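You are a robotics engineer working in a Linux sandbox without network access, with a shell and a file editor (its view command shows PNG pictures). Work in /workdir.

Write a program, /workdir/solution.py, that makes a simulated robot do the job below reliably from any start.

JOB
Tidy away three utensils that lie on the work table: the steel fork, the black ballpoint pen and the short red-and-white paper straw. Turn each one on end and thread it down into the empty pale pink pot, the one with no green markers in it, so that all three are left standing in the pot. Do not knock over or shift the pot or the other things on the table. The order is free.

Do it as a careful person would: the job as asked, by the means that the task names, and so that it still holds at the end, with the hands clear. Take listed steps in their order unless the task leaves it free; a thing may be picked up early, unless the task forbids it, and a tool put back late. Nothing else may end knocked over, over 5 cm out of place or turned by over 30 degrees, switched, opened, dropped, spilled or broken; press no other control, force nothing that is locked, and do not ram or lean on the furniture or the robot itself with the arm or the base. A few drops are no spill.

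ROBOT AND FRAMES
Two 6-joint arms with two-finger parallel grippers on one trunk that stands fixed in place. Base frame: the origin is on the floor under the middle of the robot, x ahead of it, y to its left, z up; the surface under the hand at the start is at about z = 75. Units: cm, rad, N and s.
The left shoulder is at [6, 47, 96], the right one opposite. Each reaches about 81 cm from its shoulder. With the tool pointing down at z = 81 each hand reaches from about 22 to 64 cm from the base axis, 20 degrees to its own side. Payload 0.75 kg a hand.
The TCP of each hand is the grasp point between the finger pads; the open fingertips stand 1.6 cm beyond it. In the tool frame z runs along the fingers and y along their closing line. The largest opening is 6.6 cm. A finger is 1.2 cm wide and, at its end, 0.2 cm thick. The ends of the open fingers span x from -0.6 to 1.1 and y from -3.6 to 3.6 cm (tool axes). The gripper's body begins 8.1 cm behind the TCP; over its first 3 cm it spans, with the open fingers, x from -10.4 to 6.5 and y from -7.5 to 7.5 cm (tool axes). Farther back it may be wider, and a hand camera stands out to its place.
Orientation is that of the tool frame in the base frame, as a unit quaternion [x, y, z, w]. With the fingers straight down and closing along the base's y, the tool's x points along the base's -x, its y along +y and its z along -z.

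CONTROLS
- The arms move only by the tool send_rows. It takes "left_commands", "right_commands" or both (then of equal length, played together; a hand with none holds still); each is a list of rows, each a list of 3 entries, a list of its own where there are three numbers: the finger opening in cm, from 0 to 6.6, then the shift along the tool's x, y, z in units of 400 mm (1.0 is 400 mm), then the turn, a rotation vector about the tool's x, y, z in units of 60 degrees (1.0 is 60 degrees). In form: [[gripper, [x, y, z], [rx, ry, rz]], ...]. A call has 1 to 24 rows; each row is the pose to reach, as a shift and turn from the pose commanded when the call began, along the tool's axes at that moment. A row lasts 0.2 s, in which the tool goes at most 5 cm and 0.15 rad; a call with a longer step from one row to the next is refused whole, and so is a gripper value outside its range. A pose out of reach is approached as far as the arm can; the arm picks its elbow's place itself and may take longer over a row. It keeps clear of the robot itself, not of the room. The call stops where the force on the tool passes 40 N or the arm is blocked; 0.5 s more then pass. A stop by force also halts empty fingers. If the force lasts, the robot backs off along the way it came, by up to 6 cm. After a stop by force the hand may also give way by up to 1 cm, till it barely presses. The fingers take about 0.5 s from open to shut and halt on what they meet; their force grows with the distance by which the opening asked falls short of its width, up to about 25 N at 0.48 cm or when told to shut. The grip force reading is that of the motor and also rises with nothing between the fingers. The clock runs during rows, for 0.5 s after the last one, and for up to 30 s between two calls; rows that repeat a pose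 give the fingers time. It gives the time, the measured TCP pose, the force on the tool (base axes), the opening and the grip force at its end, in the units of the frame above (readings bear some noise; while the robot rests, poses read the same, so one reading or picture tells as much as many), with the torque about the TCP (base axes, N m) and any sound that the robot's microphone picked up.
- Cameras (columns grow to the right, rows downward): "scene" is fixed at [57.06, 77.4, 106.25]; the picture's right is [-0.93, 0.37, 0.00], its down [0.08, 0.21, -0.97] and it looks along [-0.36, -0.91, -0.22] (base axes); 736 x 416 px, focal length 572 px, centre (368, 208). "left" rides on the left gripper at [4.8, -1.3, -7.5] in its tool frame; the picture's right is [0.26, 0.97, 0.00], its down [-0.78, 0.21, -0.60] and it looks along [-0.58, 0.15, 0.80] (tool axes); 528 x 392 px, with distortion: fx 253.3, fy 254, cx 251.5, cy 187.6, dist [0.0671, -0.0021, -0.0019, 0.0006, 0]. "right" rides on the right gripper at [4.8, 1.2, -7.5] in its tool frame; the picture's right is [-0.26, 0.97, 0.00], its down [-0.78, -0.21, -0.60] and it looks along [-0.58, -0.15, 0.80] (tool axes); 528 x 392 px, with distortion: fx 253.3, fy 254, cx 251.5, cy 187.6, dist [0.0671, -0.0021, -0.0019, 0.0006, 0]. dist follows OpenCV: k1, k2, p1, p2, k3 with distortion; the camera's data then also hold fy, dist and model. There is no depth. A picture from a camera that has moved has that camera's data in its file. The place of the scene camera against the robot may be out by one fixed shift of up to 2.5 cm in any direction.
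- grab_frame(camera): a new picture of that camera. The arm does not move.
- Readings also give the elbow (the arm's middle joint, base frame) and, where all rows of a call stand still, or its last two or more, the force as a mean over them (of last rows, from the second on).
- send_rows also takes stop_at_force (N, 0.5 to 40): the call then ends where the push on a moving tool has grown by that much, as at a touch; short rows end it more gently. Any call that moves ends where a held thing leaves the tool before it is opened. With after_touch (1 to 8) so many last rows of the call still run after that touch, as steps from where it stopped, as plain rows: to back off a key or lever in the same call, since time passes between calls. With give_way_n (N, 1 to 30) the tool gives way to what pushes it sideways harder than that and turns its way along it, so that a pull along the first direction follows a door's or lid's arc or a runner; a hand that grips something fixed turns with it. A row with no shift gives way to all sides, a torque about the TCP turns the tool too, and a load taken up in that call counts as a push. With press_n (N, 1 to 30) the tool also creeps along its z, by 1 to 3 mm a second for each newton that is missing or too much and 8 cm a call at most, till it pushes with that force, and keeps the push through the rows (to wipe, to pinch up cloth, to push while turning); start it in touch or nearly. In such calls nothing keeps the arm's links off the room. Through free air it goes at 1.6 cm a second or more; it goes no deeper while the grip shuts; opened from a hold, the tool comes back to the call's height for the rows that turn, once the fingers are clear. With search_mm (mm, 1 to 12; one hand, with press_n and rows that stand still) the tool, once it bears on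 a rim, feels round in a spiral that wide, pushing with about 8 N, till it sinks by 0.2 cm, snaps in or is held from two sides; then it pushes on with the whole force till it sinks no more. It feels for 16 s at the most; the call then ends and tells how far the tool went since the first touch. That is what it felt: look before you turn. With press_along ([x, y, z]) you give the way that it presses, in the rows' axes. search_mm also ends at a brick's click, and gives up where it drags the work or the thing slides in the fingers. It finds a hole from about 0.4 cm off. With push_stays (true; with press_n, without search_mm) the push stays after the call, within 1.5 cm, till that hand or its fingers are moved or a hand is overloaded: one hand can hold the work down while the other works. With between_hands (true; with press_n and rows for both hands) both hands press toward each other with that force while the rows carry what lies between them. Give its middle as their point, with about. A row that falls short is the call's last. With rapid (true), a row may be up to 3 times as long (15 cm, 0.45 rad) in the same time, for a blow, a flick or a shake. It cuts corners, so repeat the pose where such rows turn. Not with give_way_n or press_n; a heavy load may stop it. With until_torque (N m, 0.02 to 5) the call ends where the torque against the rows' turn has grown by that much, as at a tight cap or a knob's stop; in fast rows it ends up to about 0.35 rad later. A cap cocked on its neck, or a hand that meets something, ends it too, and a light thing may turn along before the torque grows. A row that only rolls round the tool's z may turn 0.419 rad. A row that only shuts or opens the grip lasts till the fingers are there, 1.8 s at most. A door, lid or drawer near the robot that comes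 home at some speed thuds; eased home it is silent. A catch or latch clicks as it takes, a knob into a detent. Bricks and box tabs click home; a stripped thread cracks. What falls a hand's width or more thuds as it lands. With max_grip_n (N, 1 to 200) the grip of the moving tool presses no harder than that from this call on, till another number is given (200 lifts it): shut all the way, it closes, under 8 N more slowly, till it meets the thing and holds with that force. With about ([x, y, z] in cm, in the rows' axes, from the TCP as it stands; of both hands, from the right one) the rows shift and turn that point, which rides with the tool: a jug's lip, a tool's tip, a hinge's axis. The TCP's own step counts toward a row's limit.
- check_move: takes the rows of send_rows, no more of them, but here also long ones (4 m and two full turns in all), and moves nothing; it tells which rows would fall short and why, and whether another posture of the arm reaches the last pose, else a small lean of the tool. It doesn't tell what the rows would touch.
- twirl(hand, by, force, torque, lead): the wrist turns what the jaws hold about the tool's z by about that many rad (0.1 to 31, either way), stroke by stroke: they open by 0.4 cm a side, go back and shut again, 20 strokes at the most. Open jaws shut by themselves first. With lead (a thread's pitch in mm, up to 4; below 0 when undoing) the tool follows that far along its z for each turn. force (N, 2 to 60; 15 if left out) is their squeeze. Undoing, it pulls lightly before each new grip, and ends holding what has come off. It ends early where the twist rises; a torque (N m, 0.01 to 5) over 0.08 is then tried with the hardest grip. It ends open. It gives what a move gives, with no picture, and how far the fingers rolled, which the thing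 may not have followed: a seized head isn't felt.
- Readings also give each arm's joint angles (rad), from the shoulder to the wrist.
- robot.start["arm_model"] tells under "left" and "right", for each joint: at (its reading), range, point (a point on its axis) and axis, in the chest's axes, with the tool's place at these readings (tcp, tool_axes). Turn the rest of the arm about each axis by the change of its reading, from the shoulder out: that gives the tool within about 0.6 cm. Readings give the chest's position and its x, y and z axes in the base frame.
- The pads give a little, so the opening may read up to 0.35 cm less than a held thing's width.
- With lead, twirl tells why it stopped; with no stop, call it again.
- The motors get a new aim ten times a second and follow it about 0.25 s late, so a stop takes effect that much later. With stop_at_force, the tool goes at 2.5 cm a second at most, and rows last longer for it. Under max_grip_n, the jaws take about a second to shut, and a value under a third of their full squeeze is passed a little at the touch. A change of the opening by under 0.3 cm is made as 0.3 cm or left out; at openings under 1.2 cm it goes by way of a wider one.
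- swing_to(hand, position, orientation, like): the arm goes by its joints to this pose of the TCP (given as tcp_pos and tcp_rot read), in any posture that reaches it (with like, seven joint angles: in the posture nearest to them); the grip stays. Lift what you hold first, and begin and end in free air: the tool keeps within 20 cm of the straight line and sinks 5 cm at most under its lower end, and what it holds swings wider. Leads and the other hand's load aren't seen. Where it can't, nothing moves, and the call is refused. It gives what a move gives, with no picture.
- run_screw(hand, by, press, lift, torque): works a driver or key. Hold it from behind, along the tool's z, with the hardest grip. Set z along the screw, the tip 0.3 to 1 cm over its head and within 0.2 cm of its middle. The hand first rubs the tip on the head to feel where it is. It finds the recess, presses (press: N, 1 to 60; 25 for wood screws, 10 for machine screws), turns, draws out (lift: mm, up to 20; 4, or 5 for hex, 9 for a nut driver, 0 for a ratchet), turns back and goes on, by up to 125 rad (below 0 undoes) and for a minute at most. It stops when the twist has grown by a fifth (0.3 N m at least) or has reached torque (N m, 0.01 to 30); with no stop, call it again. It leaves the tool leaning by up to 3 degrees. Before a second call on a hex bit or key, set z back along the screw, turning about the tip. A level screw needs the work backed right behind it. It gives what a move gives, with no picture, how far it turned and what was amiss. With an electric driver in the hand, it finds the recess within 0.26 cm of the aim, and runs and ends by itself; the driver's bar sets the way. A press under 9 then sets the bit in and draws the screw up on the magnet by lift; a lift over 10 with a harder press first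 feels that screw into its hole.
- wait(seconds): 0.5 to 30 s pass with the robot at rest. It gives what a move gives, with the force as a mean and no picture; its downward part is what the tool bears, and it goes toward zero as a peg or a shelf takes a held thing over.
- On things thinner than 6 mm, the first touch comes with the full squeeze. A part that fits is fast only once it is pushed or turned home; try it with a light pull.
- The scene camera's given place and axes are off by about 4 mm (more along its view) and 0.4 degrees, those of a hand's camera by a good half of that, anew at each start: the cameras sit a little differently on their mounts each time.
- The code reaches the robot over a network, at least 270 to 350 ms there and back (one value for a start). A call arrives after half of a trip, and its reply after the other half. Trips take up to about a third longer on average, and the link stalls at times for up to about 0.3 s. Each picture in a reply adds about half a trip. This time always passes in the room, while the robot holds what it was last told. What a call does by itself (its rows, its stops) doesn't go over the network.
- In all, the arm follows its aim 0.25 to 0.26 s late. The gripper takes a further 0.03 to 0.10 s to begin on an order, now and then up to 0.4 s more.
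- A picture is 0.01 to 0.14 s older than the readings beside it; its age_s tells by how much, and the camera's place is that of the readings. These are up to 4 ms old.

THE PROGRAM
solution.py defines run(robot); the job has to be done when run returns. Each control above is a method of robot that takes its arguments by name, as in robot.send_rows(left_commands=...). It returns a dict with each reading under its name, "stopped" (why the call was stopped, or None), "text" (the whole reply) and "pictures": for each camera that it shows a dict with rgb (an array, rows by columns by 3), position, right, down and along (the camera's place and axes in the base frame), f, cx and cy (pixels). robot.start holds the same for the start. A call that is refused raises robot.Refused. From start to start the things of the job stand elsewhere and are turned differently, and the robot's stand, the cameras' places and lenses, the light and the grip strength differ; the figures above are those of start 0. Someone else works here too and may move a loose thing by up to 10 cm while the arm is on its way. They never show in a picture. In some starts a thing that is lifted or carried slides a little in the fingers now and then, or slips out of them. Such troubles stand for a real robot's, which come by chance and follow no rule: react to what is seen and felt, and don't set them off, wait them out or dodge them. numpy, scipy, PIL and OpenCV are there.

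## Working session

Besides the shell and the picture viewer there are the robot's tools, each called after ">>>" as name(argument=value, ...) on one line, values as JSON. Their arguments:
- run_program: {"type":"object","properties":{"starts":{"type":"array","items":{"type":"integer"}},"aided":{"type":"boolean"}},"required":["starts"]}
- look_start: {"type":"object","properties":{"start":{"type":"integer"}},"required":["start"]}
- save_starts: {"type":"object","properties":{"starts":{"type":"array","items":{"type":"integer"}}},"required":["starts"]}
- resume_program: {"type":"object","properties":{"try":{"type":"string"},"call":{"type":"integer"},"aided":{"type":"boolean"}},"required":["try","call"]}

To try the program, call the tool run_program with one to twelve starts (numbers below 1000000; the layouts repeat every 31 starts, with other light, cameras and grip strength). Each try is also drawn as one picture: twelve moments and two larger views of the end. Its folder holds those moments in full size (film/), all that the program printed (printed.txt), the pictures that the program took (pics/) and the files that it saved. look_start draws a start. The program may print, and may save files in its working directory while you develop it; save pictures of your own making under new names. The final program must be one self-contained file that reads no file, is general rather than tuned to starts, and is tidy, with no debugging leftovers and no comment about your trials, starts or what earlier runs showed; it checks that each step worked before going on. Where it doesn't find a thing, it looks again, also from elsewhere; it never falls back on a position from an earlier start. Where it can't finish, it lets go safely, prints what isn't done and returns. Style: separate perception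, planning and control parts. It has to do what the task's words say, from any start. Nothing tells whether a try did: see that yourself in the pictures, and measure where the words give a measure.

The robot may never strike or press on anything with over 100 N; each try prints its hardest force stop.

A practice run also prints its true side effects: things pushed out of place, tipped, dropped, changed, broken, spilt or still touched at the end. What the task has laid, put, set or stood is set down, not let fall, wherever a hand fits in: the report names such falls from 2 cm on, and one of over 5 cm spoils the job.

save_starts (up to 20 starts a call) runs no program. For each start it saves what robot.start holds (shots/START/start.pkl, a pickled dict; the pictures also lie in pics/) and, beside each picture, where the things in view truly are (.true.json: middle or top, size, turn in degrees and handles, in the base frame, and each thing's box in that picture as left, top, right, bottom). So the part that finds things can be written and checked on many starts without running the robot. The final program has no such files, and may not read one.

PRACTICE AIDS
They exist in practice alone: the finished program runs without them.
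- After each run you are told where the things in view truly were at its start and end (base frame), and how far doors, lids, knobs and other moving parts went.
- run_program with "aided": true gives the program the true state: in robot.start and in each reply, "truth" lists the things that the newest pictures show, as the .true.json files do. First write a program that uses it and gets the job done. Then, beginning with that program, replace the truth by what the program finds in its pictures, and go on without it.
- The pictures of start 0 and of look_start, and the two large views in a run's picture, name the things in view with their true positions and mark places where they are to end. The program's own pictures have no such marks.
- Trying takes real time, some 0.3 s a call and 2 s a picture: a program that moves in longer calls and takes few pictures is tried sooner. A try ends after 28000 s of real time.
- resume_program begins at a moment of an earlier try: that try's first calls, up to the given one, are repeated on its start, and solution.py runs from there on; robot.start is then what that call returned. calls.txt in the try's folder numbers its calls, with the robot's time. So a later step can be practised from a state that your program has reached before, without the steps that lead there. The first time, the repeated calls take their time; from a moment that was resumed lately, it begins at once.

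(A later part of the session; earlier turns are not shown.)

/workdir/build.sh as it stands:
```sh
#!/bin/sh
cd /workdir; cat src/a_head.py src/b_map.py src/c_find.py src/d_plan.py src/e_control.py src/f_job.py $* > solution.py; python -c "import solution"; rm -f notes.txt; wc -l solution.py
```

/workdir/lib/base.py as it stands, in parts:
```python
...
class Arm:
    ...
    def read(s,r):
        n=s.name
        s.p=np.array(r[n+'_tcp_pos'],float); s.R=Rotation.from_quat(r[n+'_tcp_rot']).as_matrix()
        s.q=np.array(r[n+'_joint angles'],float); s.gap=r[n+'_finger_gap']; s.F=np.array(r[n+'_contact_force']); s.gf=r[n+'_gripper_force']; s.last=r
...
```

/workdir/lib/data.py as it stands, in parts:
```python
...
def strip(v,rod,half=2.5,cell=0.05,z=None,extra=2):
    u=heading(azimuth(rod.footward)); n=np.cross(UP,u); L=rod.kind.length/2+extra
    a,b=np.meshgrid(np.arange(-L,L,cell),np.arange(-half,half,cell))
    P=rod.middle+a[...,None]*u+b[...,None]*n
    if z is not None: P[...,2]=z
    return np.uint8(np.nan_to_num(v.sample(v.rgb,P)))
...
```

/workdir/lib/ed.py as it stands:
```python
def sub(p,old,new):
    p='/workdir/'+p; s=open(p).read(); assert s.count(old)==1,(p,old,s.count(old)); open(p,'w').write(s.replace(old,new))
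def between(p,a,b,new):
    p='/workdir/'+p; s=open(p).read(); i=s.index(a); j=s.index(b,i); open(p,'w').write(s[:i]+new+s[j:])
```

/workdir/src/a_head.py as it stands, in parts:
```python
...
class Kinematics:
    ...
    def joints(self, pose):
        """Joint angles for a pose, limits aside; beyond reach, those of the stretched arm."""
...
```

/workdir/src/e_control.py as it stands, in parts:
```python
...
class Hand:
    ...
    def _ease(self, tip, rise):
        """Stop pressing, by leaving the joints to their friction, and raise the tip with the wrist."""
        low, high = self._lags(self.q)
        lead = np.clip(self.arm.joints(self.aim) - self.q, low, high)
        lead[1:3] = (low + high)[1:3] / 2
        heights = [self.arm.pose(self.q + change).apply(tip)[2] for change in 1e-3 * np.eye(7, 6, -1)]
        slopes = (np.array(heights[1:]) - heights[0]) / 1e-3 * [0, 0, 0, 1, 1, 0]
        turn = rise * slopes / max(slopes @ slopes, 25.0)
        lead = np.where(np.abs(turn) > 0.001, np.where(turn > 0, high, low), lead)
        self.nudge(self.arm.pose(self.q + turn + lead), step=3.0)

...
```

View /workdir/v/a.png

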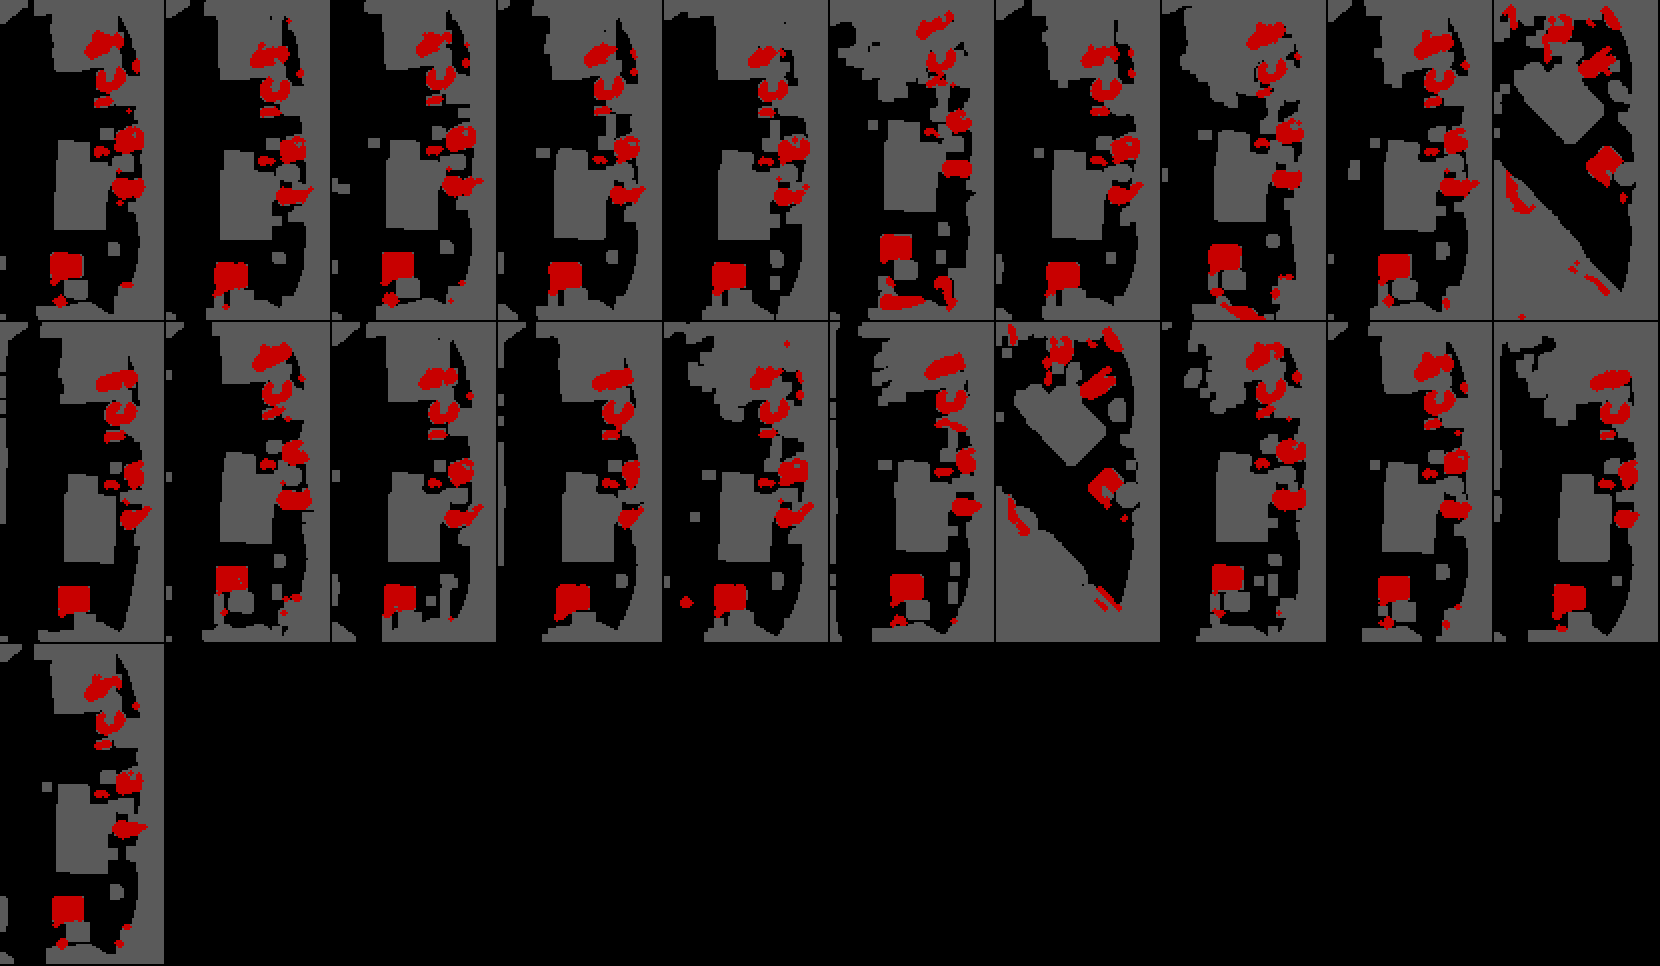

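```bash
cd /workdir; python lib/summ.py 015 | grep -v "^==.*79" | sed -e 's/P[0-9.]* //g' -e 's/grasp //' | cut -c1-200 | grep -v STOPPED
```

```text
== 015_start75 layout 13 | All three stand in the pot.
   Ls0.92 Lp1. Lf0.77 Ls1.07 
    40 straw left lean 40 cost 2.8 p1.10 z0.02 g0.66 t0/-1(-0.4) t65/65(-0.1) ins40 t81/80(-0.1) Ss1.10 Ss1.10 Lp1. 
    71 pen left lean 35 cost 1.8 p0.86 z-0.16 g0.66 t0/0(-0.3) t60/60(+0.1) ins45 t81/80(+0.2) Ss1.16 Sp1.00 Ss1.16 Sp1.00 Lf0.87 
   102 fork right lean 35 cost 5.0 p0.78 z-0.45 g0.76 t0/5(+0.2) t60/64(+0.0) ins40 t75/80(+0.0) Ss1.15 Sp1.00 Sf0.59 Ss1.15 Sp1.00 Sf0.59 Ss1.14 Sp1.00 Sf0.60 Ss1.15 Sp1.00 Sf0.72
== 015_start76 layout 14 | All three stand in the pot.
   Ls0.88 Lp0.98 Lf0.8 Ls1.03 
    40 straw left lean 35 cost 4.6 p1.11 z0.15 g0.68 t1/-2(-0.7) t63/60(-0.8) ins39 t78/74(-0.5) Ss1.08 Ss1.08 Lp1. 
    71 pen left lean 40 cost 1.2 p0.93 z-0.08 g0.67 t2/1(-0.6) t67/65(-0.5) ins40 t82/80(-0.3) Ss1.08 Sp1.00 Ss1.09 Sp1.00 Lf0.91 
   103 fork right lean 35 cost 6.1 p0.81 z-0.23 g0.79 t0/5(-0.1) t57/65(+0.0) ins40 t73/80(-0.1) Sp0.96 Ss0.77 Sf0.84 Sp0.96 Ss1.08 Sf0.84
== 015_start77 layout 15 | All three stand in the pot.
   Ls0.86 Lp0.94 Lf0.78 Ls1.04 
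    40 straw left lean 30 cost 5.0 p1.10 z-0.06 z-0.06 << 63 MOVED instruction card [58.7, 16.2, 75.2] [59.3, 15.5, 75.2]>> << 63 MOVED used glove [54.2, 29.8, 76.4] [54.4, 29.5, 76.4]>> g0.67 t1/0(-0
    80 pen left lean 35 cost 3.8 p0.99 z-0.18 g0.7 t0/0(-0.3) t59/60(-0.3) ins45 t80/80(-0.2) Ss0.91 Sp1.00 Ss1.02 Sp1.00 Lf0.87 
   110 fork left lean 40 cost 6.6 p0.78 z-0.08 <<124 MOVED record card [54.8, 1.4, 75.1] [54.8, 1.1, 75.0]>> g0.78 t1/5(-0.1) t65/69(-0.3) ins35 t74/80(-0.3) Sp0.49 Ss0.88 Sf0.72 Sp0.61 Ss0.88 Sf0.72
== 015_start78 layout 16 | All three stand in the pot.
   Ls0.88 Lp0.94 Lf0.73 Ls0.98 
    40 straw left lean 35 cost 4.5 p0.82 z0.21 g0.64 t0/-1(-1.0) t61/60(-0.2) ins39 t75/74(+0.1) Ss1.00 Ss1.03 Lp0.99 
    73 pen left lean 35 cost 1.6 p0.99 z0.07 g0.67 t2/-1(-0.7) t61/60(-0.4) ins39 t74/74(-0.3) Ss1.01 Sp1.00 Ss1.02 Sp1.00 Lf0.87 
   106 fork right lean 35 cost 15.6 p0.83 z-0.51 <<124 MOVED record card [59.8, -3.6, 75.1] [59.7, -2.6, 75.1]>> g0.78 t1/4(+0.1) t61/65(-0.1) ins40 t76/80(-0.1) Ss0.87 Sp0.99 Sf0.56 Ss0.87 Sp1.00 Sf0
   Ls0.86 Lp1. Lf0.87 Ls0.98 
    39 straw right lean 30 cost 4.6 p1.05 z-0.06 g0.68 t1/-1(-0.3) t57/55(-0.6) ins44 t76/74(-0.4) Ss1.16 Ss1.17 Lp1. 
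    69 pen right lean 25 cost 3.3 p1.00 z-0.17 g0.65 t1/0(-0.3) t50/50(-0.2) ins49 t74/74(+0.0) Ss1.18 Sp1.00 Ss1.18 Sp1.00 Lf0.83 
   235 fork right lean -20 cost 22.4 p0.81 z-0.36 g0.73 t1/5(+0.0) <<252 lay [ 30.16 -62.36 76.6 ]>> z1.07 t1/4(-0.1) Lf0.91 
   265 fork right lean 35 cost 6.4 p0.73 z-0.26 g0.73 t4/4(-0.7) t57/65(+0.0) ins40 t72/80(-0.1) Ss1.05 Sp0.70 Sf0.75 Ss1.06 Sp0.70 Sf0.74
== 015_start80 layout 18 | All three stand in the pot.
   Ls0.79 Lp0.86 Lf0.74 Ls0.98 
    40 straw left lean 35 cost 4.4 p0.82 z0.09 z0.09 << 68 MOVED instruction card [58.9, 6.0, 75.2] [59.9, 6.9, 75.2]>> << 68 MOVED used glove [54.4, 19.5, 76.4] [54.8, 19.9, 76.4]>> g0.68 t1/-1(-0.5)
    85 pen left lean 40 cost 1.0 p0.98 z-0.01 g0.66 t0/0(-0.5) t65/65(-0.3) ins40 t80/80(-0.1) Ss0.92 Sp1.00 Ss0.93 Sp1.00 Lf0.88 
   116 fork right lean 35 cost 6.6 p0.85 z-0.24 g0.79 t1/4(-0.4) t60/64(-0.3) ins40 t76/80(-0.2) Sp0.97 Ss0.95 Sf0.81 Sp1.00 Ss1.06 Sf0.86
== 015_start81 layout 19 | All three stand in the pot.
   Ls0.83 Lp0.98 Lf0.65 Ls1.03 
    40 straw left lean 35 cost 3.6 p1.07 z0.2 g0.67 t1/-1(-0.6) t60/60(-0.6) ins39 t75/74(-0.5) Ss1.02 Ss1.02 Lp1. 
    73 pen left lean 40 cost 5.3 p0.90 z-0.1 g0.67 t2/0(-0.2) t64/65(-0.1) ins40 t79/80(-0.1) Ss1.06 Sp1.00 Ss1.06 Sp1.00 Lf0.85 
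   108 fork right lean 35 cost 5.5 p0.81 z-0.16 g0.78 t0/5(-0.2) t60/64(-0.4) ins40 t75/80(-0.3) Sp1.00 Ss1.07 Sf0.59 Sp1.00 Ss1.07 Sf0.75
== 015_start82 layout 20 | All three stand in the pot.
   Ls0.91 Lp0.99 Lf0.78 Ls1.04 
    40 straw left lean 20 cost 14.1 p1.04 z0.08 g0.67 t1/-1(-0.5) t46/45(-0.3) ins54 t75/74(-0.1) Ss1.12 Ss1.12 Lp0.94 
    70 pen left lean 35 cost 4.6 p0.88 z-0.21 g0.68 t2/1(-0.2) t60/60(+0.0) ins45 t80/80(+0.1) Ss1.07 Sp1.00 Ss1.07 Sp1.00 Lf0.85 
   104 fork left lean 40 cost 7.2 p0.79 z-0.29 <<123 MOVED record card [59.8, 1.4, 75.1] [59.8, 0.7, 75.0]>> g0.77 t2/5(-0.1) t65/69(-0.2) ins35 t75/80(-0.2) Sp1.00 Ss1.17 Sf0.63 Sp1.00 Ss1.17 Sf0.63
== 015_start83 layout 21 | All three stand in the pot.
   Ls0.84 Lp1. Lf0.64 Ls1.06 
    40 straw left lean 35 cost 5.0 p1.07 z-0.16 << 54 MOVED paper straw [62.5, 14.2, 75.6] [62.9, 13.2, 75.6] -159.0 -168.0>> g0.64 t2/-1(-0.6) t60/60(-0.7) ins39 t74/74(-0.6) Ss1.06 Ss1.06 Lp0.9 
    70 pen left lean 35 cost 3.6 p1.00 z-0.26 g0.66 t0/1(-0.2) t59/60(+0.1) ins45 t79/80(+0.2) Ss1.05 Sp0.94 Ss1.09 Sp0.94 Lf0.83 
   102 fork right lean 35 cost 7.2 p0.81 z-0.1 g0.74 t1/4(-0.2) t60/64(-0.4) ins40 t76/80(-0.4) Ss0.83 Sp0.63 Sf0.83 Ss0.83 Sp0.63 Sf0.83
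```

>>> run_program(starts=[79,84,85,86,87,88,89,90,91,92], aided=true)

```text
start 79: the program ran to its end; ended at 361 s after 174 calls; force stops 0; side effects: none; picture: runs/018_start79/film.png
truly, at the start (base frame, cm): fork middle [25.9, -37.9, 75.8], turned -45.0 degrees; pot top [35.5, -20.9, 75.7], turned -166.0 degrees; ballpoint pen middle [33.9, -3.5, 75.4], turned -107.0 degrees; paper straw middle [44.4, -33.8, 75.6], turned -32.0 degrees; pen pot middle [35.5, -20.9, 79.4], turned -166.0 degrees; jigger middle [43.9, -51.3, 79.3], turned -135.0 degrees; record card middle [36.2, -41.3, 75.1], turned -133.0 degrees; spray button middle [26.9, -68.5, 85.4], slid to -0.0 (shut 0.0, open 0.4); spray head middle [26.9, -68.5, 80.1], turned -95.0 degrees; crumpled tissue middle [48.6, -56.1, 76.3]; wipe sachet middle [40.7, -59.5, 75.1], turned 127.0 degrees; instruction card middle [49.3, -33.3, 75.2], turned -135.0 degrees; scent strip middle [54.7, -41.8, 75.2], turned 50.0 degrees; used glove middle [55.8, -20.7, 76.4]; scent menu middle [50.2, -33.3, 75.1], turned -136.0 degrees; spray bottle middle [26.9, -68.5, 79.0], turned -95.0 degrees
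truly, at the end (base frame, cm): fork middle [38.0, -21.6, 82.9], turned 155.0 degrees; pot top [35.5, -20.9, 75.7], turned -166.0 degrees; ballpoint pen middle [36.3, -22.6, 82.4], turned -31.0 degrees; paper straw middle [35.3, -22.9, 80.6], turned -44.0 degrees; spray button middle [26.9, -68.5, 85.4], slid to -0.0 (shut 0.0, open 0.4); spray head middle [26.9, -68.5, 80.1], turned -95.0 degrees; jigger middle [43.9, -51.3, 79.3], turned -135.0 degrees; record card middle [36.2, -41.3, 75.1], turned -133.0 degrees; spray bottle middle [26.9, -68.5, 79.0], turned -95.0 degrees; wipe sachet middle [40.7, -59.5, 75.1], turned 127.0 degrees; crumpled tissue middle [48.6, -56.1, 76.3]; scent strip middle [47.4, -66.2, 77.0], turned 158.0 degrees; scent strip middle [46.8, -69.3, 78.1], turned -166.0 degrees; pen pot middle [35.5, -20.9, 79.4], turned -166.0 degrees; dish with the vanilla bean strip middle [50.0, -66.0, 76.5], turned -135.0 degrees; scent strip middle [54.9, -41.7, 75.2], turned 50.0 degrees
truly, parts that move: spray button slides from 0 (shut) to 4 (open) mm: -0 at the start, -0 to -0 on the way, -0 at the end
All three stand in the pot.

start 84: the program ran to its end; ended at 269 s after 134 calls; force stops 0; side effects: none; picture: runs/018_start84/film.png
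truly, at the start (base frame, cm): fork middle [45.1, -8.5, 75.8], turned 0.0 degrees; pot top [37.4, 11.2, 75.7], turned -112.0 degrees; ballpoint pen middle [27.3, 30.7, 75.4], turned -10.0 degrees; paper straw middle [62.5, 12.1, 75.6], turned 133.0 degrees; used glove middle [54.1, 24.8, 76.4]; ink pad middle [51.0, 52.5, 75.8], turned -90.0 degrees; scent menu middle [57.0, 24.7, 75.1], turned -88.0 degrees; pen pot middle [37.4, 11.2, 79.4], turned -112.0 degrees; metal sheet middle [58.3, 17.4, 75.0], turned -89.0 degrees; rubber stamp middle [44.5, 63.5, 78.9], turned -90.0 degrees; mixing glass middle [74.1, 24.6, 83.2], turned -90.0 degrees; scent menu middle [59.0, 12.0, 75.1], turned -91.0 degrees; instruction card middle [58.5, 11.3, 75.2], turned -90.0 degrees; gift card middle [56.0, 64.5, 75.0], turned -86.0 degrees; putty lump middle [73.4, 44.5, 75.8], turned -34.0 degrees; putty lump middle [74.4, 42.2, 75.9], turned 16.0 degrees
truly, at the end (base frame, cm): fork middle [37.0, 13.7, 82.9], turned -74.0 degrees; pot top [37.4, 11.2, 75.7], turned -112.0 degrees; ballpoint pen middle [39.5, 10.5, 82.5], turned 23.0 degrees; paper straw middle [38.0, 12.7, 80.5], turned 7.0 degrees; rubber stamp middle [44.5, 63.5, 78.9], turned -90.0 degrees; ink pad middle [51.0, 52.5, 75.8], turned -90.0 degrees; gift card middle [56.0, 64.5, 75.0], turned -86.0 degrees; metal sheet middle [57.9, -63.8, 75.1], turned -93.0 degrees
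truly, parts that move: dial turns from 0 (shut) to 355 (open) degrees: 0 at the start, 0 to 0 on the way, 0 at the end; spray button slides from 0 (shut) to 4 (open) mm: -0 at the start, -0 to -0 on the way, -0 at the end
All three stand in the pot.

start 85: the program ran to its end; ended at 304 s after 139 calls; force stops 0; side effects: none; picture: runs/018_start85/film.png
truly, at the start (base frame, cm): fork middle [45.1, -8.5, 75.8], turned 0.0 degrees; pot top [27.6, 2.0, 75.7], turned 122.0 degrees; ballpoint pen middle [28.9, 22.4, 75.4], turned 110.0 degrees; paper straw middle [61.2, 15.0, 75.6], turned 168.0 degrees; used glove middle [54.1, 24.8, 76.4]; scent menu middle [57.0, 24.7, 75.1], turned -88.0 degrees; pen pot middle [27.6, 2.0, 79.4], turned 122.0 degrees; metal sheet middle [58.3, 17.4, 75.0], turned -89.0 degrees; scent menu middle [59.0, 12.0, 75.1], turned -91.0 degrees; instruction card middle [58.5, 11.3, 75.2], turned -90.0 degrees; mixing glass middle [74.1, 24.6, 83.2], turned -90.0 degrees; record card middle [54.8, -3.6, 75.1], turned -88.0 degrees; ink pad middle [51.0, 52.5, 75.8], turned -90.0 degrees; scent strip middle [68.2, 9.1, 75.2], turned 95.0 degrees; wick middle [77.0, 12.1, 81.8], turned -90.0 degrees; wick middle [79.0, 13.3, 81.3], turned -90.0 degrees
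truly, at the end (base frame, cm): fork middle [29.7, 3.6, 83.1], turned -161.0 degrees; pot top [27.6, 2.0, 75.7], turned 122.0 degrees; ballpoint pen middle [29.5, 2.0, 82.4], turned 147.0 degrees; paper straw middle [28.6, 0.9, 80.5], turned -21.0 degrees; rubber stamp middle [44.5, 63.5, 78.9], turned -90.0 degrees; ink pad middle [51.0, 52.5, 75.8], turned -90.0 degrees
truly, parts that move: spray button slides from 0 (shut) to 4 (open) mm: -0 at the start, -0 to -0 on the way, -0 at the end; dial turns from 0 (shut) to 355 (open) degrees: 0 at the start, 0 to 0 on the way, 0 at the end
All three stand in the pot.

start 86: the program ran to its end; ended at 293 s after 134 calls; force stops 0; side effects: none; picture: runs/018_start86/film.png
truly, at the start (base frame, cm): fork middle [45.1, -13.5, 75.8], turned 0.0 degrees; pot top [28.3, -4.7, 75.7], turned -61.0 degrees; ballpoint pen middle [34.2, 20.0, 75.4], turned 96.0 degrees; paper straw middle [61.9, 7.6, 75.6], turned 126.0 degrees; pen pot middle [28.3, -4.7, 79.4], turned -61.0 degrees; record card middle [54.8, -8.6, 75.1], turned -88.0 degrees; used glove middle [54.1, 19.8, 76.4]; scent menu middle [57.0, 19.7, 75.1], turned -88.0 degrees; metal sheet middle [58.3, 12.4, 75.0], turned -89.0 degrees; jigger middle [67.3, -10.2, 79.3], turned -90.0 degrees; instruction card middle [58.5, 6.3, 75.2], turned -90.0 degrees; scent menu middle [59.0, 7.0, 75.1], turned -91.0 degrees; spray button middle [67.5, -34.4, 85.4], slid to -0.0 (shut 0.0, open 0.4); spray head middle [67.5, -34.4, 80.1], turned -50.0 degrees; wipe sachet middle [70.9, -18.3, 75.1], turned 172.0 degrees; ink pad middle [51.0, 47.5, 75.8], turned -90.0 degrees
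truly, at the end (base frame, cm): fork middle [29.8, -2.2, 83.2], turned -128.0 degrees; pot top [28.3, -4.7, 75.7], turned -62.0 degrees; ballpoint pen middle [29.8, -6.2, 82.6], turned 176.0 degrees; paper straw middle [29.2, -5.5, 80.2], turned 42.0 degrees; rubber stamp middle [44.5, 58.5, 78.9], turned -90.0 degrees; dial middle [47.0, 67.5, 79.8], turned to 0.0 degrees (shut 0.0, open 355.0); ink pad middle [51.0, 47.5, 75.8], turned -90.0 degrees; kitchen timer middle [47.0, 67.5, 76.7], turned -90.0 degrees; gift card middle [56.0, 59.5, 75.0], turned -86.0 degrees
truly, parts that move: spray button slides from 0 (shut) to 4 (open) mm: -0 at the start, -0 to -0 on the way, -0 at the end; dial turns from 0 (shut) to 355 (open) degrees: 0 at the start, 0 to 0 on the way, 0 at the end
All three stand in the pot.

start 87: the program ran to its end; ended at 299 s after 148 calls; force stops 0; side effects: none; picture: runs/018_start87/film.png
truly, at the start (base frame, cm): fork middle [45.1, -13.5, 75.8], turned 0.0 degrees; pot top [33.4, -2.3, 75.7], turned 28.0 degrees; ballpoint pen middle [28.4, 26.9, 75.4], turned 9.0 degrees; paper straw middle [57.6, 5.1, 75.6], turned -134.0 degrees; pen pot middle [33.4, -2.3, 79.4], turned 28.0 degrees; used glove middle [54.1, 19.8, 76.4]; scent menu middle [57.0, 19.7, 75.1], turned -88.0 degrees; metal sheet middle [58.3, 12.4, 75.0], turned -89.0 degrees; instruction card middle [58.5, 6.3, 75.2], turned -90.0 degrees; scent menu middle [59.0, 7.0, 75.1], turned -91.0 degrees; record card middle [54.8, -8.6, 75.1], turned -88.0 degrees; ink pad middle [51.0, 47.5, 75.8], turned -90.0 degrees; mixing glass middle [74.1, 19.6, 83.2], turned -90.0 degrees; scent strip middle [68.2, 4.1, 75.2], turned 95.0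 degrees; jigger middle [67.3, -10.3, 79.3], turned -90.0 degrees; spray button middle [67.5, -34.4, 85.4], slid to -0.0 (shut 0.0, open 0.4)
truly, at the end (base frame, cm): fork middle [35.9, -1.9, 82.9], turned -178.0 degrees; pot top [33.4, -2.3, 75.7], turned 28.0 degrees; ballpoint pen middle [35.0, -3.5, 82.4], turned -1.0 degrees; paper straw middle [34.5, -2.8, 80.5], turned 4.0 degrees; rubber stamp middle [44.5, 58.5, 78.9], turned -90.0 degrees; dial middle [47.0, 67.5, 79.8], turned to 0.0 degrees (shut 0.0, open 355.0); ink pad middle [51.0, 47.5, 75.8], turned -90.0 degrees; kitchen timer middle [47.0, 67.5, 76.7], turned -90.0 degrees; gift card middle [56.0, 59.5, 75.0], turned -86.0 degrees
truly, parts that move: spray button slides from 0 (shut) to 4 (open) mm: -0 at the start, -0 to -0 on the way, -0 at the end; dial turns from 0 (shut) to 355 (open) degrees: 0 at the start, 0 to 0 on the way, 0 at the end
All three stand in the pot.

start 88: the program ran to its end; ended at 271 s after 133 calls; force stops 0; side effects: none; picture: runs/018_start88/film.png
truly, at the start (base frame, cm): fork middle [45.1, -8.5, 75.8], turned 0.0 degrees; pot top [22.7, 15.2, 75.7], turned -75.0 degrees; ballpoint pen middle [37.8, 28.1, 75.4], turned -171.0 degrees; paper straw middle [58.6, 13.4, 75.6], turned 17.0 degrees; pen pot middle [22.7, 15.2, 79.4], turned -75.0 degrees; used glove middle [54.1, 24.8, 76.4]; scent menu middle [57.0, 24.7, 75.1], turned -88.0 degrees; ink pad middle [51.0, 52.5, 75.8], turned -90.0 degrees; metal sheet middle [58.3, 17.4, 75.0], turned -89.0 degrees; record card middle [54.8, -3.6, 75.1], turned -88.0 degrees; instruction card middle [58.5, 11.3, 75.2], turned -90.0 degrees; scent menu middle [59.0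, 12.0, 75.1], turned -91.0 degrees; rubber stamp middle [44.5, 63.5, 78.9], turned -90.0 degrees; mixing glass middle [74.1, 24.6, 83.2], turned -90.0 degrees; jigger middle [67.3, -5.2, 79.3], turned -90.0 degrees; gift card middle [56.0, 64.5, 75.0], turned -86.0 degrees
truly, at the end (base frame, cm): fork middle [21.8, 17.6, 82.9], turned -62.0 degrees; pot top [22.7, 15.2, 75.7], turned -75.0 degrees; ballpoint pen middle [24.4, 14.7, 82.3], turned 11.0 degrees; paper straw middle [23.8, 16.2, 80.5], turned 180.0 degrees; rubber stamp middle [44.5, 63.5, 78.9], turned -90.0 degrees; ink pad middle [51.0, 52.5, 75.8], turned -90.0 degrees; dial middle [47.0, 72.5, 79.8], turned to 0.0 degrees (shut 0.0, open 355.0); kitchen timer middle [47.0, 72.5, 76.7], turned -90.0 degrees; gift card middle [56.0, 64.5, 75.0], turned -86.0 degrees; pen pot middle [22.7, 15.2, 79.4], turned -75.0 degrees
truly, parts that move: dial turns from 0 (shut) to 355 (open) degrees: 0 at the start, 0 to 0 on the way, 0 at the end; spray button slides from 0 (shut) to 4 (open) mm: -0 at the start, -0 to -0 on the way, -0 at the end
All three stand in the pot.

start 89: the program ran to its end; ended at 304 s after 163 calls; force stops 0; side effects: none; picture: runs/018_start89/film.png
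truly, at the start (base frame, cm): fork middle [45.1, -8.5, 75.8], turned 0.0 degrees; pot top [34.6, 15.4, 75.7], turned -155.0 degrees; ballpoint pen middle [34.1, 33.6, 75.4], turned 93.0 degrees; paper straw middle [53.5, 12.3, 75.6], turned 87.0 degrees; used glove middle [54.1, 24.8, 76.4]; pen pot middle [34.6, 15.4, 79.4], turned -155.0 degrees; scent menu middle [57.0, 24.7, 75.1], turned -88.0 degrees; ink pad middle [51.0, 52.5, 75.8], turned -90.0 degrees; metal sheet middle [58.3, 17.4, 75.0], turned -89.0 degrees; mixing glass middle [74.1, 24.6, 83.2], turned -90.0 degrees; scent menu middle [59.0, 12.0, 75.1], turned -91.0 degrees; rubber stamp middle [44.5, 63.5, 78.9], turned -90.0 degrees; instruction card middle [58.5, 11.3, 75.2], turned -90.0 degrees; record card middle [54.8, -3.6, 75.1], turned -88.0 degrees; putty lump middle [73.5, 44.4, 75.8], turned -34.0 degrees; putty lump middle [74.5, 42.2, 75.9], turned 16.0 degrees
truly, at the end (base frame, cm): fork middle [37.2, 15.4, 82.9], turned 171.0 degrees; pot top [34.6, 15.4, 75.7], turned -155.0 degrees; ballpoint pen middle [36.1, 14.3, 82.4], turned -10.0 degrees; paper straw middle [35.4, 16.6, 80.3], turned 137.0 degrees; pen pot middle [34.6, 15.4, 79.4], turned -155.0 degrees
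truly, parts that move: dial turns from 0 (shut) to 355 (open) degrees: 0 at the start, 0 to 0 on the way, 0 at the end; spray button slides from 0 (shut) to 4 (open) mm: -0 at the start, -0 to -0 on the way, -0 at the end
All three stand in the pot.

start 90: the program ran to its end; ended at 272 s after 131 calls; force stops 0; side effects: none; picture: runs/018_start90/film.png
truly, at the start (base frame, cm): fork middle [45.1, -8.5, 75.8], turned 0.0 degrees; pot top [26.9, 17.9, 75.7], turned 56.0 degrees; ballpoint pen middle [32.4, 39.4, 75.4], turned 129.0 degrees; paper straw middle [53.9, 10.4, 75.6], turned 73.0 degrees; used glove middle [54.1, 24.8, 76.4]; pen pot middle [26.9, 17.9, 79.4], turned 56.0 degrees; scent menu middle [57.0, 24.7, 75.1], turned -88.0 degrees; ink pad middle [51.0, 52.5, 75.8], turned -90.0 degrees; record card middle [54.8, -3.6, 75.1], turned -88.0 degrees; metal sheet middle [58.3, 17.4, 75.0], turned -89.0 degrees; instruction card middle [58.5, 11.3, 75.2], turned -90.0 degrees; scent menu middle [59.0, 12.0, 75.1], turned -91.0 degrees; rubber stamp middle [44.5, 63.5, 78.9], turned -90.0 degrees; mixing glass middle [74.1, 24.6, 83.2], turned -90.0 degrees; jigger middle [67.3, -5.2, 79.3], turned -90.0 degrees; putty lump middle [73.4, 44.5, 75.8], turned -34.0 degrees
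truly, at the end (base frame, cm): fork middle [26.8, 20.6, 83.0], turned -100.0 degrees; pot top [26.9, 17.9, 75.7], turned 56.0 degrees; ballpoint pen middle [28.5, 19.2, 82.4], turned -178.0 degrees; paper straw middle [28.4, 17.3, 80.6], turned -10.0 degrees; rubber stamp middle [44.5, 63.5, 78.9], turned -90.0 degrees; ink pad middle [51.0, 52.5, 75.8], turned -90.0 degrees; dial middle [47.0, 72.5, 79.8], turned to 0.0 degrees (shut 0.0, open 355.0); kitchen timer middle [47.0, 72.5, 76.7], turned -90.0 degrees; pen pot middle [26.9, 17.9, 79.4], turned 56.0 degrees; gift card middle [56.0, 64.5, 75.0], turned -86.0 degrees
truly, parts that move: dial turns from 0 (shut) to 355 (open) degrees: 0 at the start, 0 to 0 on the way, 0 at the end; spray button slides from 0 (shut) to 4 (open) mm: -0 at the start, -0 to -0 on the way, -0 at the end
All three stand in the pot.

start 91: the program ran to its end; ended at 268 s after 134 calls; force stops 0; side effects: none; picture: runs/018_start91/film.png
truly, at the start (base frame, cm): fork middle [45.1, -8.5, 75.8], turned 0.0 degrees; pot top [38.5, 4.8, 75.7], turned 178.0 degrees; ballpoint pen middle [32.7, 26.4, 75.4], turned -158.0 degrees; paper straw middle [58.1, 15.5, 75.6], turned 175.0 degrees; used glove middle [54.1, 24.8, 76.4]; pen pot middle [38.5, 4.8, 79.4], turned 178.0 degrees; scent menu middle [57.0, 24.7, 75.1], turned -88.0 degrees; metal sheet middle [58.3, 17.4, 75.0], turned -89.0 degrees; ink pad middle [51.0, 52.5, 75.8], turned -90.0 degrees; instruction card middle [58.5, 11.3, 75.2], turned -90.0 degrees; scent menu middle [59.0, 12.0, 75.1], turned -91.0 degrees; record card middle [54.8, -3.6, 75.1], turned -88.0 degrees; mixing glass middle [74.1, 24.6, 83.2], turned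 -90.0 degrees; rubber stamp middle [44.5, 63.5, 78.9], turned -90.0 degrees
truly, at the end (base frame, cm): fork middle [40.4, 6.5, 83.0], turned -135.0 degrees; pot top [38.5, 4.8, 75.7], turned 178.0 degrees; ballpoint pen middle [40.0, 3.3, 82.7], turned 169.0 degrees; paper straw middle [39.7, 3.9, 80.4], turned 26.0 degrees; rubber stamp middle [44.5, 63.5, 78.9], turned -90.0 degrees; ink pad middle [51.0, 52.5, 75.8], turned -90.0 degrees; dial middle [47.0, 72.5, 79.8], turned to 0.0 degrees (shut 0.0, open 355.0); kitchen timer middle [47.0, 72.5, 76.7], turned -90.0 degrees; gift card middle [56.0, 64.5, 75.0], turned -86.0 degrees; metal sheet middle [57.9, -63.8, 75.1], turned -93.0 degrees; candle jar middle [63.9, -55.1, 79.8], turned -20.0 degrees
truly, parts that move: dial turns from 0 (shut) to 355 (open) degrees: 0 at the start, 0 to 0 on the way, 0 at the end; spray button slides from 0 (shut) to 4 (open) mm: -0 at the start, -0 to -0 on the way, -0 at the end
All three stand in the pot.

start 92: the program ran to its end; ended at 280 s after 143 calls; force stops 0; side effects: none; picture: runs/018_start92/film.png
truly, at the start (base frame, cm): fork middle [33.0, -30.8, 75.8], turned -45.0 degrees; pot top [37.3, -3.2, 75.7], turned -19.0 degrees; ballpoint pen middle [47.6, 8.9, 75.4], turned 178.0 degrees; paper straw middle [57.1, -29.1, 75.6], turned -137.0 degrees; pen pot middle [37.3, -3.2, 79.4], turned -19.0 degrees; record card middle [43.3, -34.2, 75.1], turned -133.0 degrees; instruction card middle [56.4, -26.3, 75.2], turned -135.0 degrees; jigger middle [50.9, -44.2, 79.3], turned -135.0 degrees; scent menu middle [57.3, -26.2, 75.1], turned -136.0 degrees; metal sheet middle [60.6, -21.9, 75.0], turned -134.0 degrees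; scent strip middle [61.7, -34.7, 75.2], turned 50.0 degrees; used glove middle [62.9, -13.6, 76.4]; scent menu middle [64.8, -15.8, 75.1], turned -133.0 degrees; wipe sachet middle [47.8, -52.5, 75.1], turned 127.0 degrees; crumpled tissue middle [55.7, -49.0, 76.3]; spray head middle [34.0, -61.4, 80.1], turned -95.0 degrees
truly, at the end (base frame, cm): fork middle [35.5, -1.4, 82.9], turned -40.0 degrees; pot top [37.3, -3.2, 75.7], turned -19.0 degrees; ballpoint pen middle [35.2, -3.0, 82.5], turned -145.0 degrees; paper straw middle [36.4, -1.3, 80.5], turned 31.0 degrees; spray button middle [34.0, -61.4, 85.4], slid to -0.0 (shut 0.0, open 0.4); spray head middle [34.0, -61.4, 80.1], turned -95.0 degrees; spray bottle middle [34.0, -61.4, 79.0], turned -95.0 degrees; jigger middle [50.9, -44.2, 79.3], turned -135.0 degrees; wipe sachet middle [47.8, -52.5, 75.1], turned 127.0 degrees; scent strip middle [23.6, -73.0, 78.3], turned -165.0 degrees; record card middle [43.3, -34.2, 75.1], turned -133.0 degrees; dish with the black cherry strip middle [28.8, -72.7, 76.5], turned -135.0 degrees; scent strip middle [25.4, -75.2, 77.9], turned -145.0 degrees; scent strip middle [26.2, -76.4, 78.0], turned -142.0 degrees; crumpled tissue middle [55.7, -49.0, 76.3]; scent strip middle [29.2, -75.3, 75.5], turned -157.0 degrees
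truly, parts that move: spray button slides from 0 (shut) to 4 (open) mm: -0 at the start, -0 to -0 on the way, -0 at the end
All three stand in the pot.
```

```bash
cd /workdir; python - <<'E'
import glob,re,numpy as np
np.set_printoptions(suppress=True,precision=2,linewidth=200)
R={'ease':[],'back':[]}
for f in sorted(glob.glob('runs/018_*/notes.txt')):
    for l in open(f):
        m=re.search(r'(ease|back) \[(.*?)\] F \[(.*?)\]',l)
        if m: R[m[1]].append([float(x) for x in m[2].split()]+[float(x) for x in m[3].split(',')])
        if 'MOVED' in l or 'STOP' in l: print(f[9:16],l.strip()[:130])
for k,v in R.items():
    v=np.array(v); print(k,len(v),'dz',np.sort(v[:,2]),'lat',np.sort(np.hypot(v[:,0],v[:,1]))[-4:],'Fz',np.sort(v[:,5]).round())
E
python lib/summ.py 018 | grep -o "grasp [a-z]*\|g0[.0-9]* t[-0-9/]*([-+.0-9]*)" | tr '\n' ' ' | sed 's/grasp //g'
```

```text
start85 123 MOVED record card [54.8, -3.6, 75.1] [54.8, -3.3, 75.1]
start86 118 MOVED record card [54.8, -8.6, 75.1] [54.8, -8.2, 75.1]
start87 132 MOVED record card [54.8, -8.6, 75.1] [54.9, -8.1, 75.1]
start88 118 MOVED record card [54.8, -3.6, 75.1] [54.8, -3.2, 75.1]
start89 113 MOVED record card [54.8, -3.6, 75.1] [54.8, -3.3, 75.1]
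start90 115 MOVED record card [54.8, -3.6, 75.1] [54.8, -3.1, 75.1]
start91 119 MOVED record card [54.8, -3.6, 75.1] [54.6, -2.4, 75.1]
start92 62 MOVED paper straw [57.5, -28.9, 75.6] [58.4, -29.6, 75.8] -137.0 -147.0
ease 11 dz [0.02 0.04 0.04 0.07 0.09 0.1  0.12 0.15 0.15 0.18 0.3 ] lat [0.25 0.26 0.27 0.28] Fz [-4. -3. -2. -2. -1. -1. -1. -0. -0. -0.  1.]
back 25 dz [-0.01 -0.01 -0.    0.01  0.01  0.01  0.01  0.02  0.02  0.02  0.02  0.02  0.02  0.02  0.03  0.04  0.04  0.06  0.06  0.06  0.09  0.14  0.24  0.3   0.31] lat [0.23 0.3  0.35 0.48] Fz [-9. -3. -2. -2. -2. -2. -2. -2. -1. -1. -0. -0. -0.  0.  0.  1.  1.  1.  1.  1.  2.  2.  3.  3.  4.]
straw g0.7 t0/0(-0.1) pen g0.65 t2/-0(-0.3) fork g0.86 t1/4(-0.2) fork g0.76 t1/5(-0.3) straw g0.68 t1/-1(-0.8) pen g0.68 t1/2(-0.2) fork g0.79 t0/4(-0.2) straw g0.65 t1/-1(-0.6) pen g0.67 t2/1(-0.2) fork g0.78 t0/4(-0.1) straw g0.65 t0/-1(-0.6) pen g0.7 t1/0(-0.5) fork g0.78 t1/4(-0.4) straw g0.64 t0/-1(-0.4) pen g0.67 t1/1(-0.1) fork g0.75 t0/4(-0.3) straw g0.66 t2/-1(-0.5) pen g0.66 t4/-0(-0.6) fork g0.78 t0/4(-0.3) straw g0.67 t0/-1(-0.5) pen g0.7 t1/-0(-0.4) fork g0.77 t0/5(-0.1) fork g0.82 t1/4(-0.3) straw g0.66 t0/-0(-0.5) pen g0.66 t1/1(-0.4) fork g0.75 t1/5(+0.1) straw g0.66 t0/-1(-0.7) pen g0.66 t2/0(-0.3) fork g0.74 t4/4(-0.2) straw g0.66 t2/-1(-0.3) pen g0.68 t1/-0(-0.4) fork g0.78 t1/5(-0.1) 
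```

```bash
cd /workdir; python - <<'E'
import glob,re
for f in sorted(glob.glob('runs/018_*/notes.txt')):
    g=''
    for l in open(f):
        if 'grasp' in l: g=l.strip()
        m=re.search(r'(ease|back) \[(.*?)\] F \[(.*?)\]',l)
        if m and float(m[2].split()[2])>0.13: print(f[9:16],g,'|',re.sub(r'\s+',' ',l))
E
```

```text
start79 103 grasp fork right lean 20 cost 19.2 | 132 touch [-0.07 -0.22 -0.04 0.01 -0. ] back [0.36 0.32 0.31] F [-6.1, -5.5, 0.8] miss [0.1 0.45 0.08] 
start79 138 grasp fork right lean 40 cost 6.2 | 155 touch [-0.01 -0.15 -0.1 -0.07 -0.17 -0.15 -0.08 -0. -0.01 0. ] back [0.06 0.17 0.14] F [-4.8, -10.8, 0.9] miss [ 0.33 0.61 -0.07] 
start84 40 grasp straw left lean 30 cost 4.1 |  53 touch [-0.19 -0.32 -0.08 0.03 -0.18 -0.01 0.02 -0.01] ease [ 0.23 -0.03 0.15] F [-10.7, 4.4, 0.8] miss [ 0.47 -0.36 0.11] 
start85 40 grasp straw left lean 35 cost 4.6 |  54 touch [-0.17 -0.18 0. -0.26 -0.05 -0.07 -0.02 0. 0. ] ease [ 0.13 -0.22 0.15] F [-4.4, 3.9, -0.4] miss [ 0.45 -0.62 0.07] 
start87 39 grasp straw right lean 35 cost 5.1 |  64 touch [-0.17 -0.14 -0.18 -0.09 0.03 -0.49 -0.03 -0.01 -0.01] back [0.17 0.16 0.3 ] F [-12.4, -13.6, -0.1] miss [0.28 0.56 0.08] 
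start87 39 grasp straw right lean 35 cost 5.1 |  64 touch [-0.17 -0.14 -0.18 -0.09 0.03 -0.49 -0.03 -0.01 -0.01] ease [0.17 0.16 0.3 ] F [-12.4, -13.6, -0.1] miss [0.28 0.56 0.08] 
start87 118 grasp fork right lean 25 cost 7.5 | 131 touch [-0.24 -0.19 -0.29 -0.08 -0.18 0. -0.01 -0. ] back [0.23 0.26 0.24] F [-7.4, -6.7, 1.4] miss [ 0.27 0.25 -0.08] 
start91 40 grasp straw left lean 30 cost 3.9 |  52 touch [ 0.03 -0.18 -0.29 -0.12 -0.04 -0.03 -0.02] ease [ 0.14 -0.23 0.18] F [-3.1, 2.3, -1.4] miss [ 0.53 -0.36 0.23] 
```

```bash
cd /workdir; python - <<'E'
exec(open('/workdir/lib/ed.py').read())
sub('src/e_control.py','''        lead = np.clip(self.arm.joints(self.aim) - self.q, low, high)
        lead[1:3] = (low + high)[1:3] / 2
''','''        inset = 0.15 * (high - low)
        lead = np.clip(self.arm.joints(self.aim) - self.q, low + inset, high - inset)
''')
E
cat exp/fork.py; sed -n '/def _rows/,/def follow/p' src/e_control.py | head -5; grep -c . runs/014_start6[3789]/notes.txt; grep -h "gap 0.0[0-9]" runs/014_start*/notes.txt | wc -l; for s in 63 67 68 69 71 73; do echo $s $(grep -A7 "grasp fork" runs/014_start$s/notes.txt | grep -o "gap [0-9.]*\|STOPPED.*row [0-9]*" | tr '\n' ' '); done
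```

```text
@wrap_method(Hand,'_read')
def _(old,self,reply):
    old(self,reply)
    s=SPY[0]
    if getattr(self,'cargo',None) and 'fork' in s.truth:
        t=s.truth['fork']; rod=self.cargo.carried_by(self.pose)
        note('     .',self.gap,reply[self.side+'_gripper_force'],self.pose.R.T@(np.array(t['centre'])-rod.middle),'tilt',t.get('tilt'),'pred %.0f'%math.degrees(math.asin(-rod.footward[2])),'toolroll %.0f'%math.degrees(math.asin(self.pose.R[2,1])),'z %.1f'%self.pose.p[2])
def main(robot):
    job=Job(robot)
    for hand in job.hands.values(): hand.synchronise()
    job.park_both()
    for squeeze in (5,8,12,8):
        object.__setattr__(FORK,'squeeze',FORK.squeeze)
        grasp,down=job.locate(FORK); hand=job.hands[grasp.side]
        old=hand.grip
        def grip(opening,**k):
            if 'max_grip_n' in k: k['max_grip_n']=squeeze
            old(opening,**k)
        hand.grip=grip; note('SQUEEZE',squeeze)
        try: job.take(grasp)
        except Setback as e: note(e); job.recover(hand); del hand.grip; continue
        del hand.grip
        move=job.planner.insertion(hand.side,hand.cargo)
        try:
            for _ in range(3):
                job.go(hand.side,job.planner.standoff(hand.side,move.pose,hand.cargo))
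                job.go(hand.side,hand.source.shifted(3*UP),floor=TABLE_Z+6)
            job.lay(hand,hand.source)
        except Setback as e: note(e); return
MAIN[0]=main
    def _rows(self, path, step):
        """Commanded poses along a dense joint path, each joint led by its friction."""
        lead = self.arm.joints(self.aim) - self.q
        poses, last = [], self.aim
        for k, (before, q) in enumerate(zip(path, path[1:]), 1):
runs/014_start63/notes.txt:49
runs/014_start67/notes.txt:61
runs/014_start68/notes.txt:108
runs/014_start69/notes.txt:56
2
63 gap 0.81 gap 0.08
67 gap 0.77 gap 0.77
68 gap 0.77 STOPPED stopped in row 15 gap 0.0 gap 0.64 STOPPED stopped in row 5 gap 0.0 gap 0.7 STOPPED stopped in row 7 gap 0.0 gap 0.61 gap 0.61
69 gap 0.71 gap 0.71
71 gap 0.78 STOPPED stopped in row 5 gap 0.0 gap 0.77 gap 0.8 gap 0.8
73 gap 0.76 gap 0.76
```

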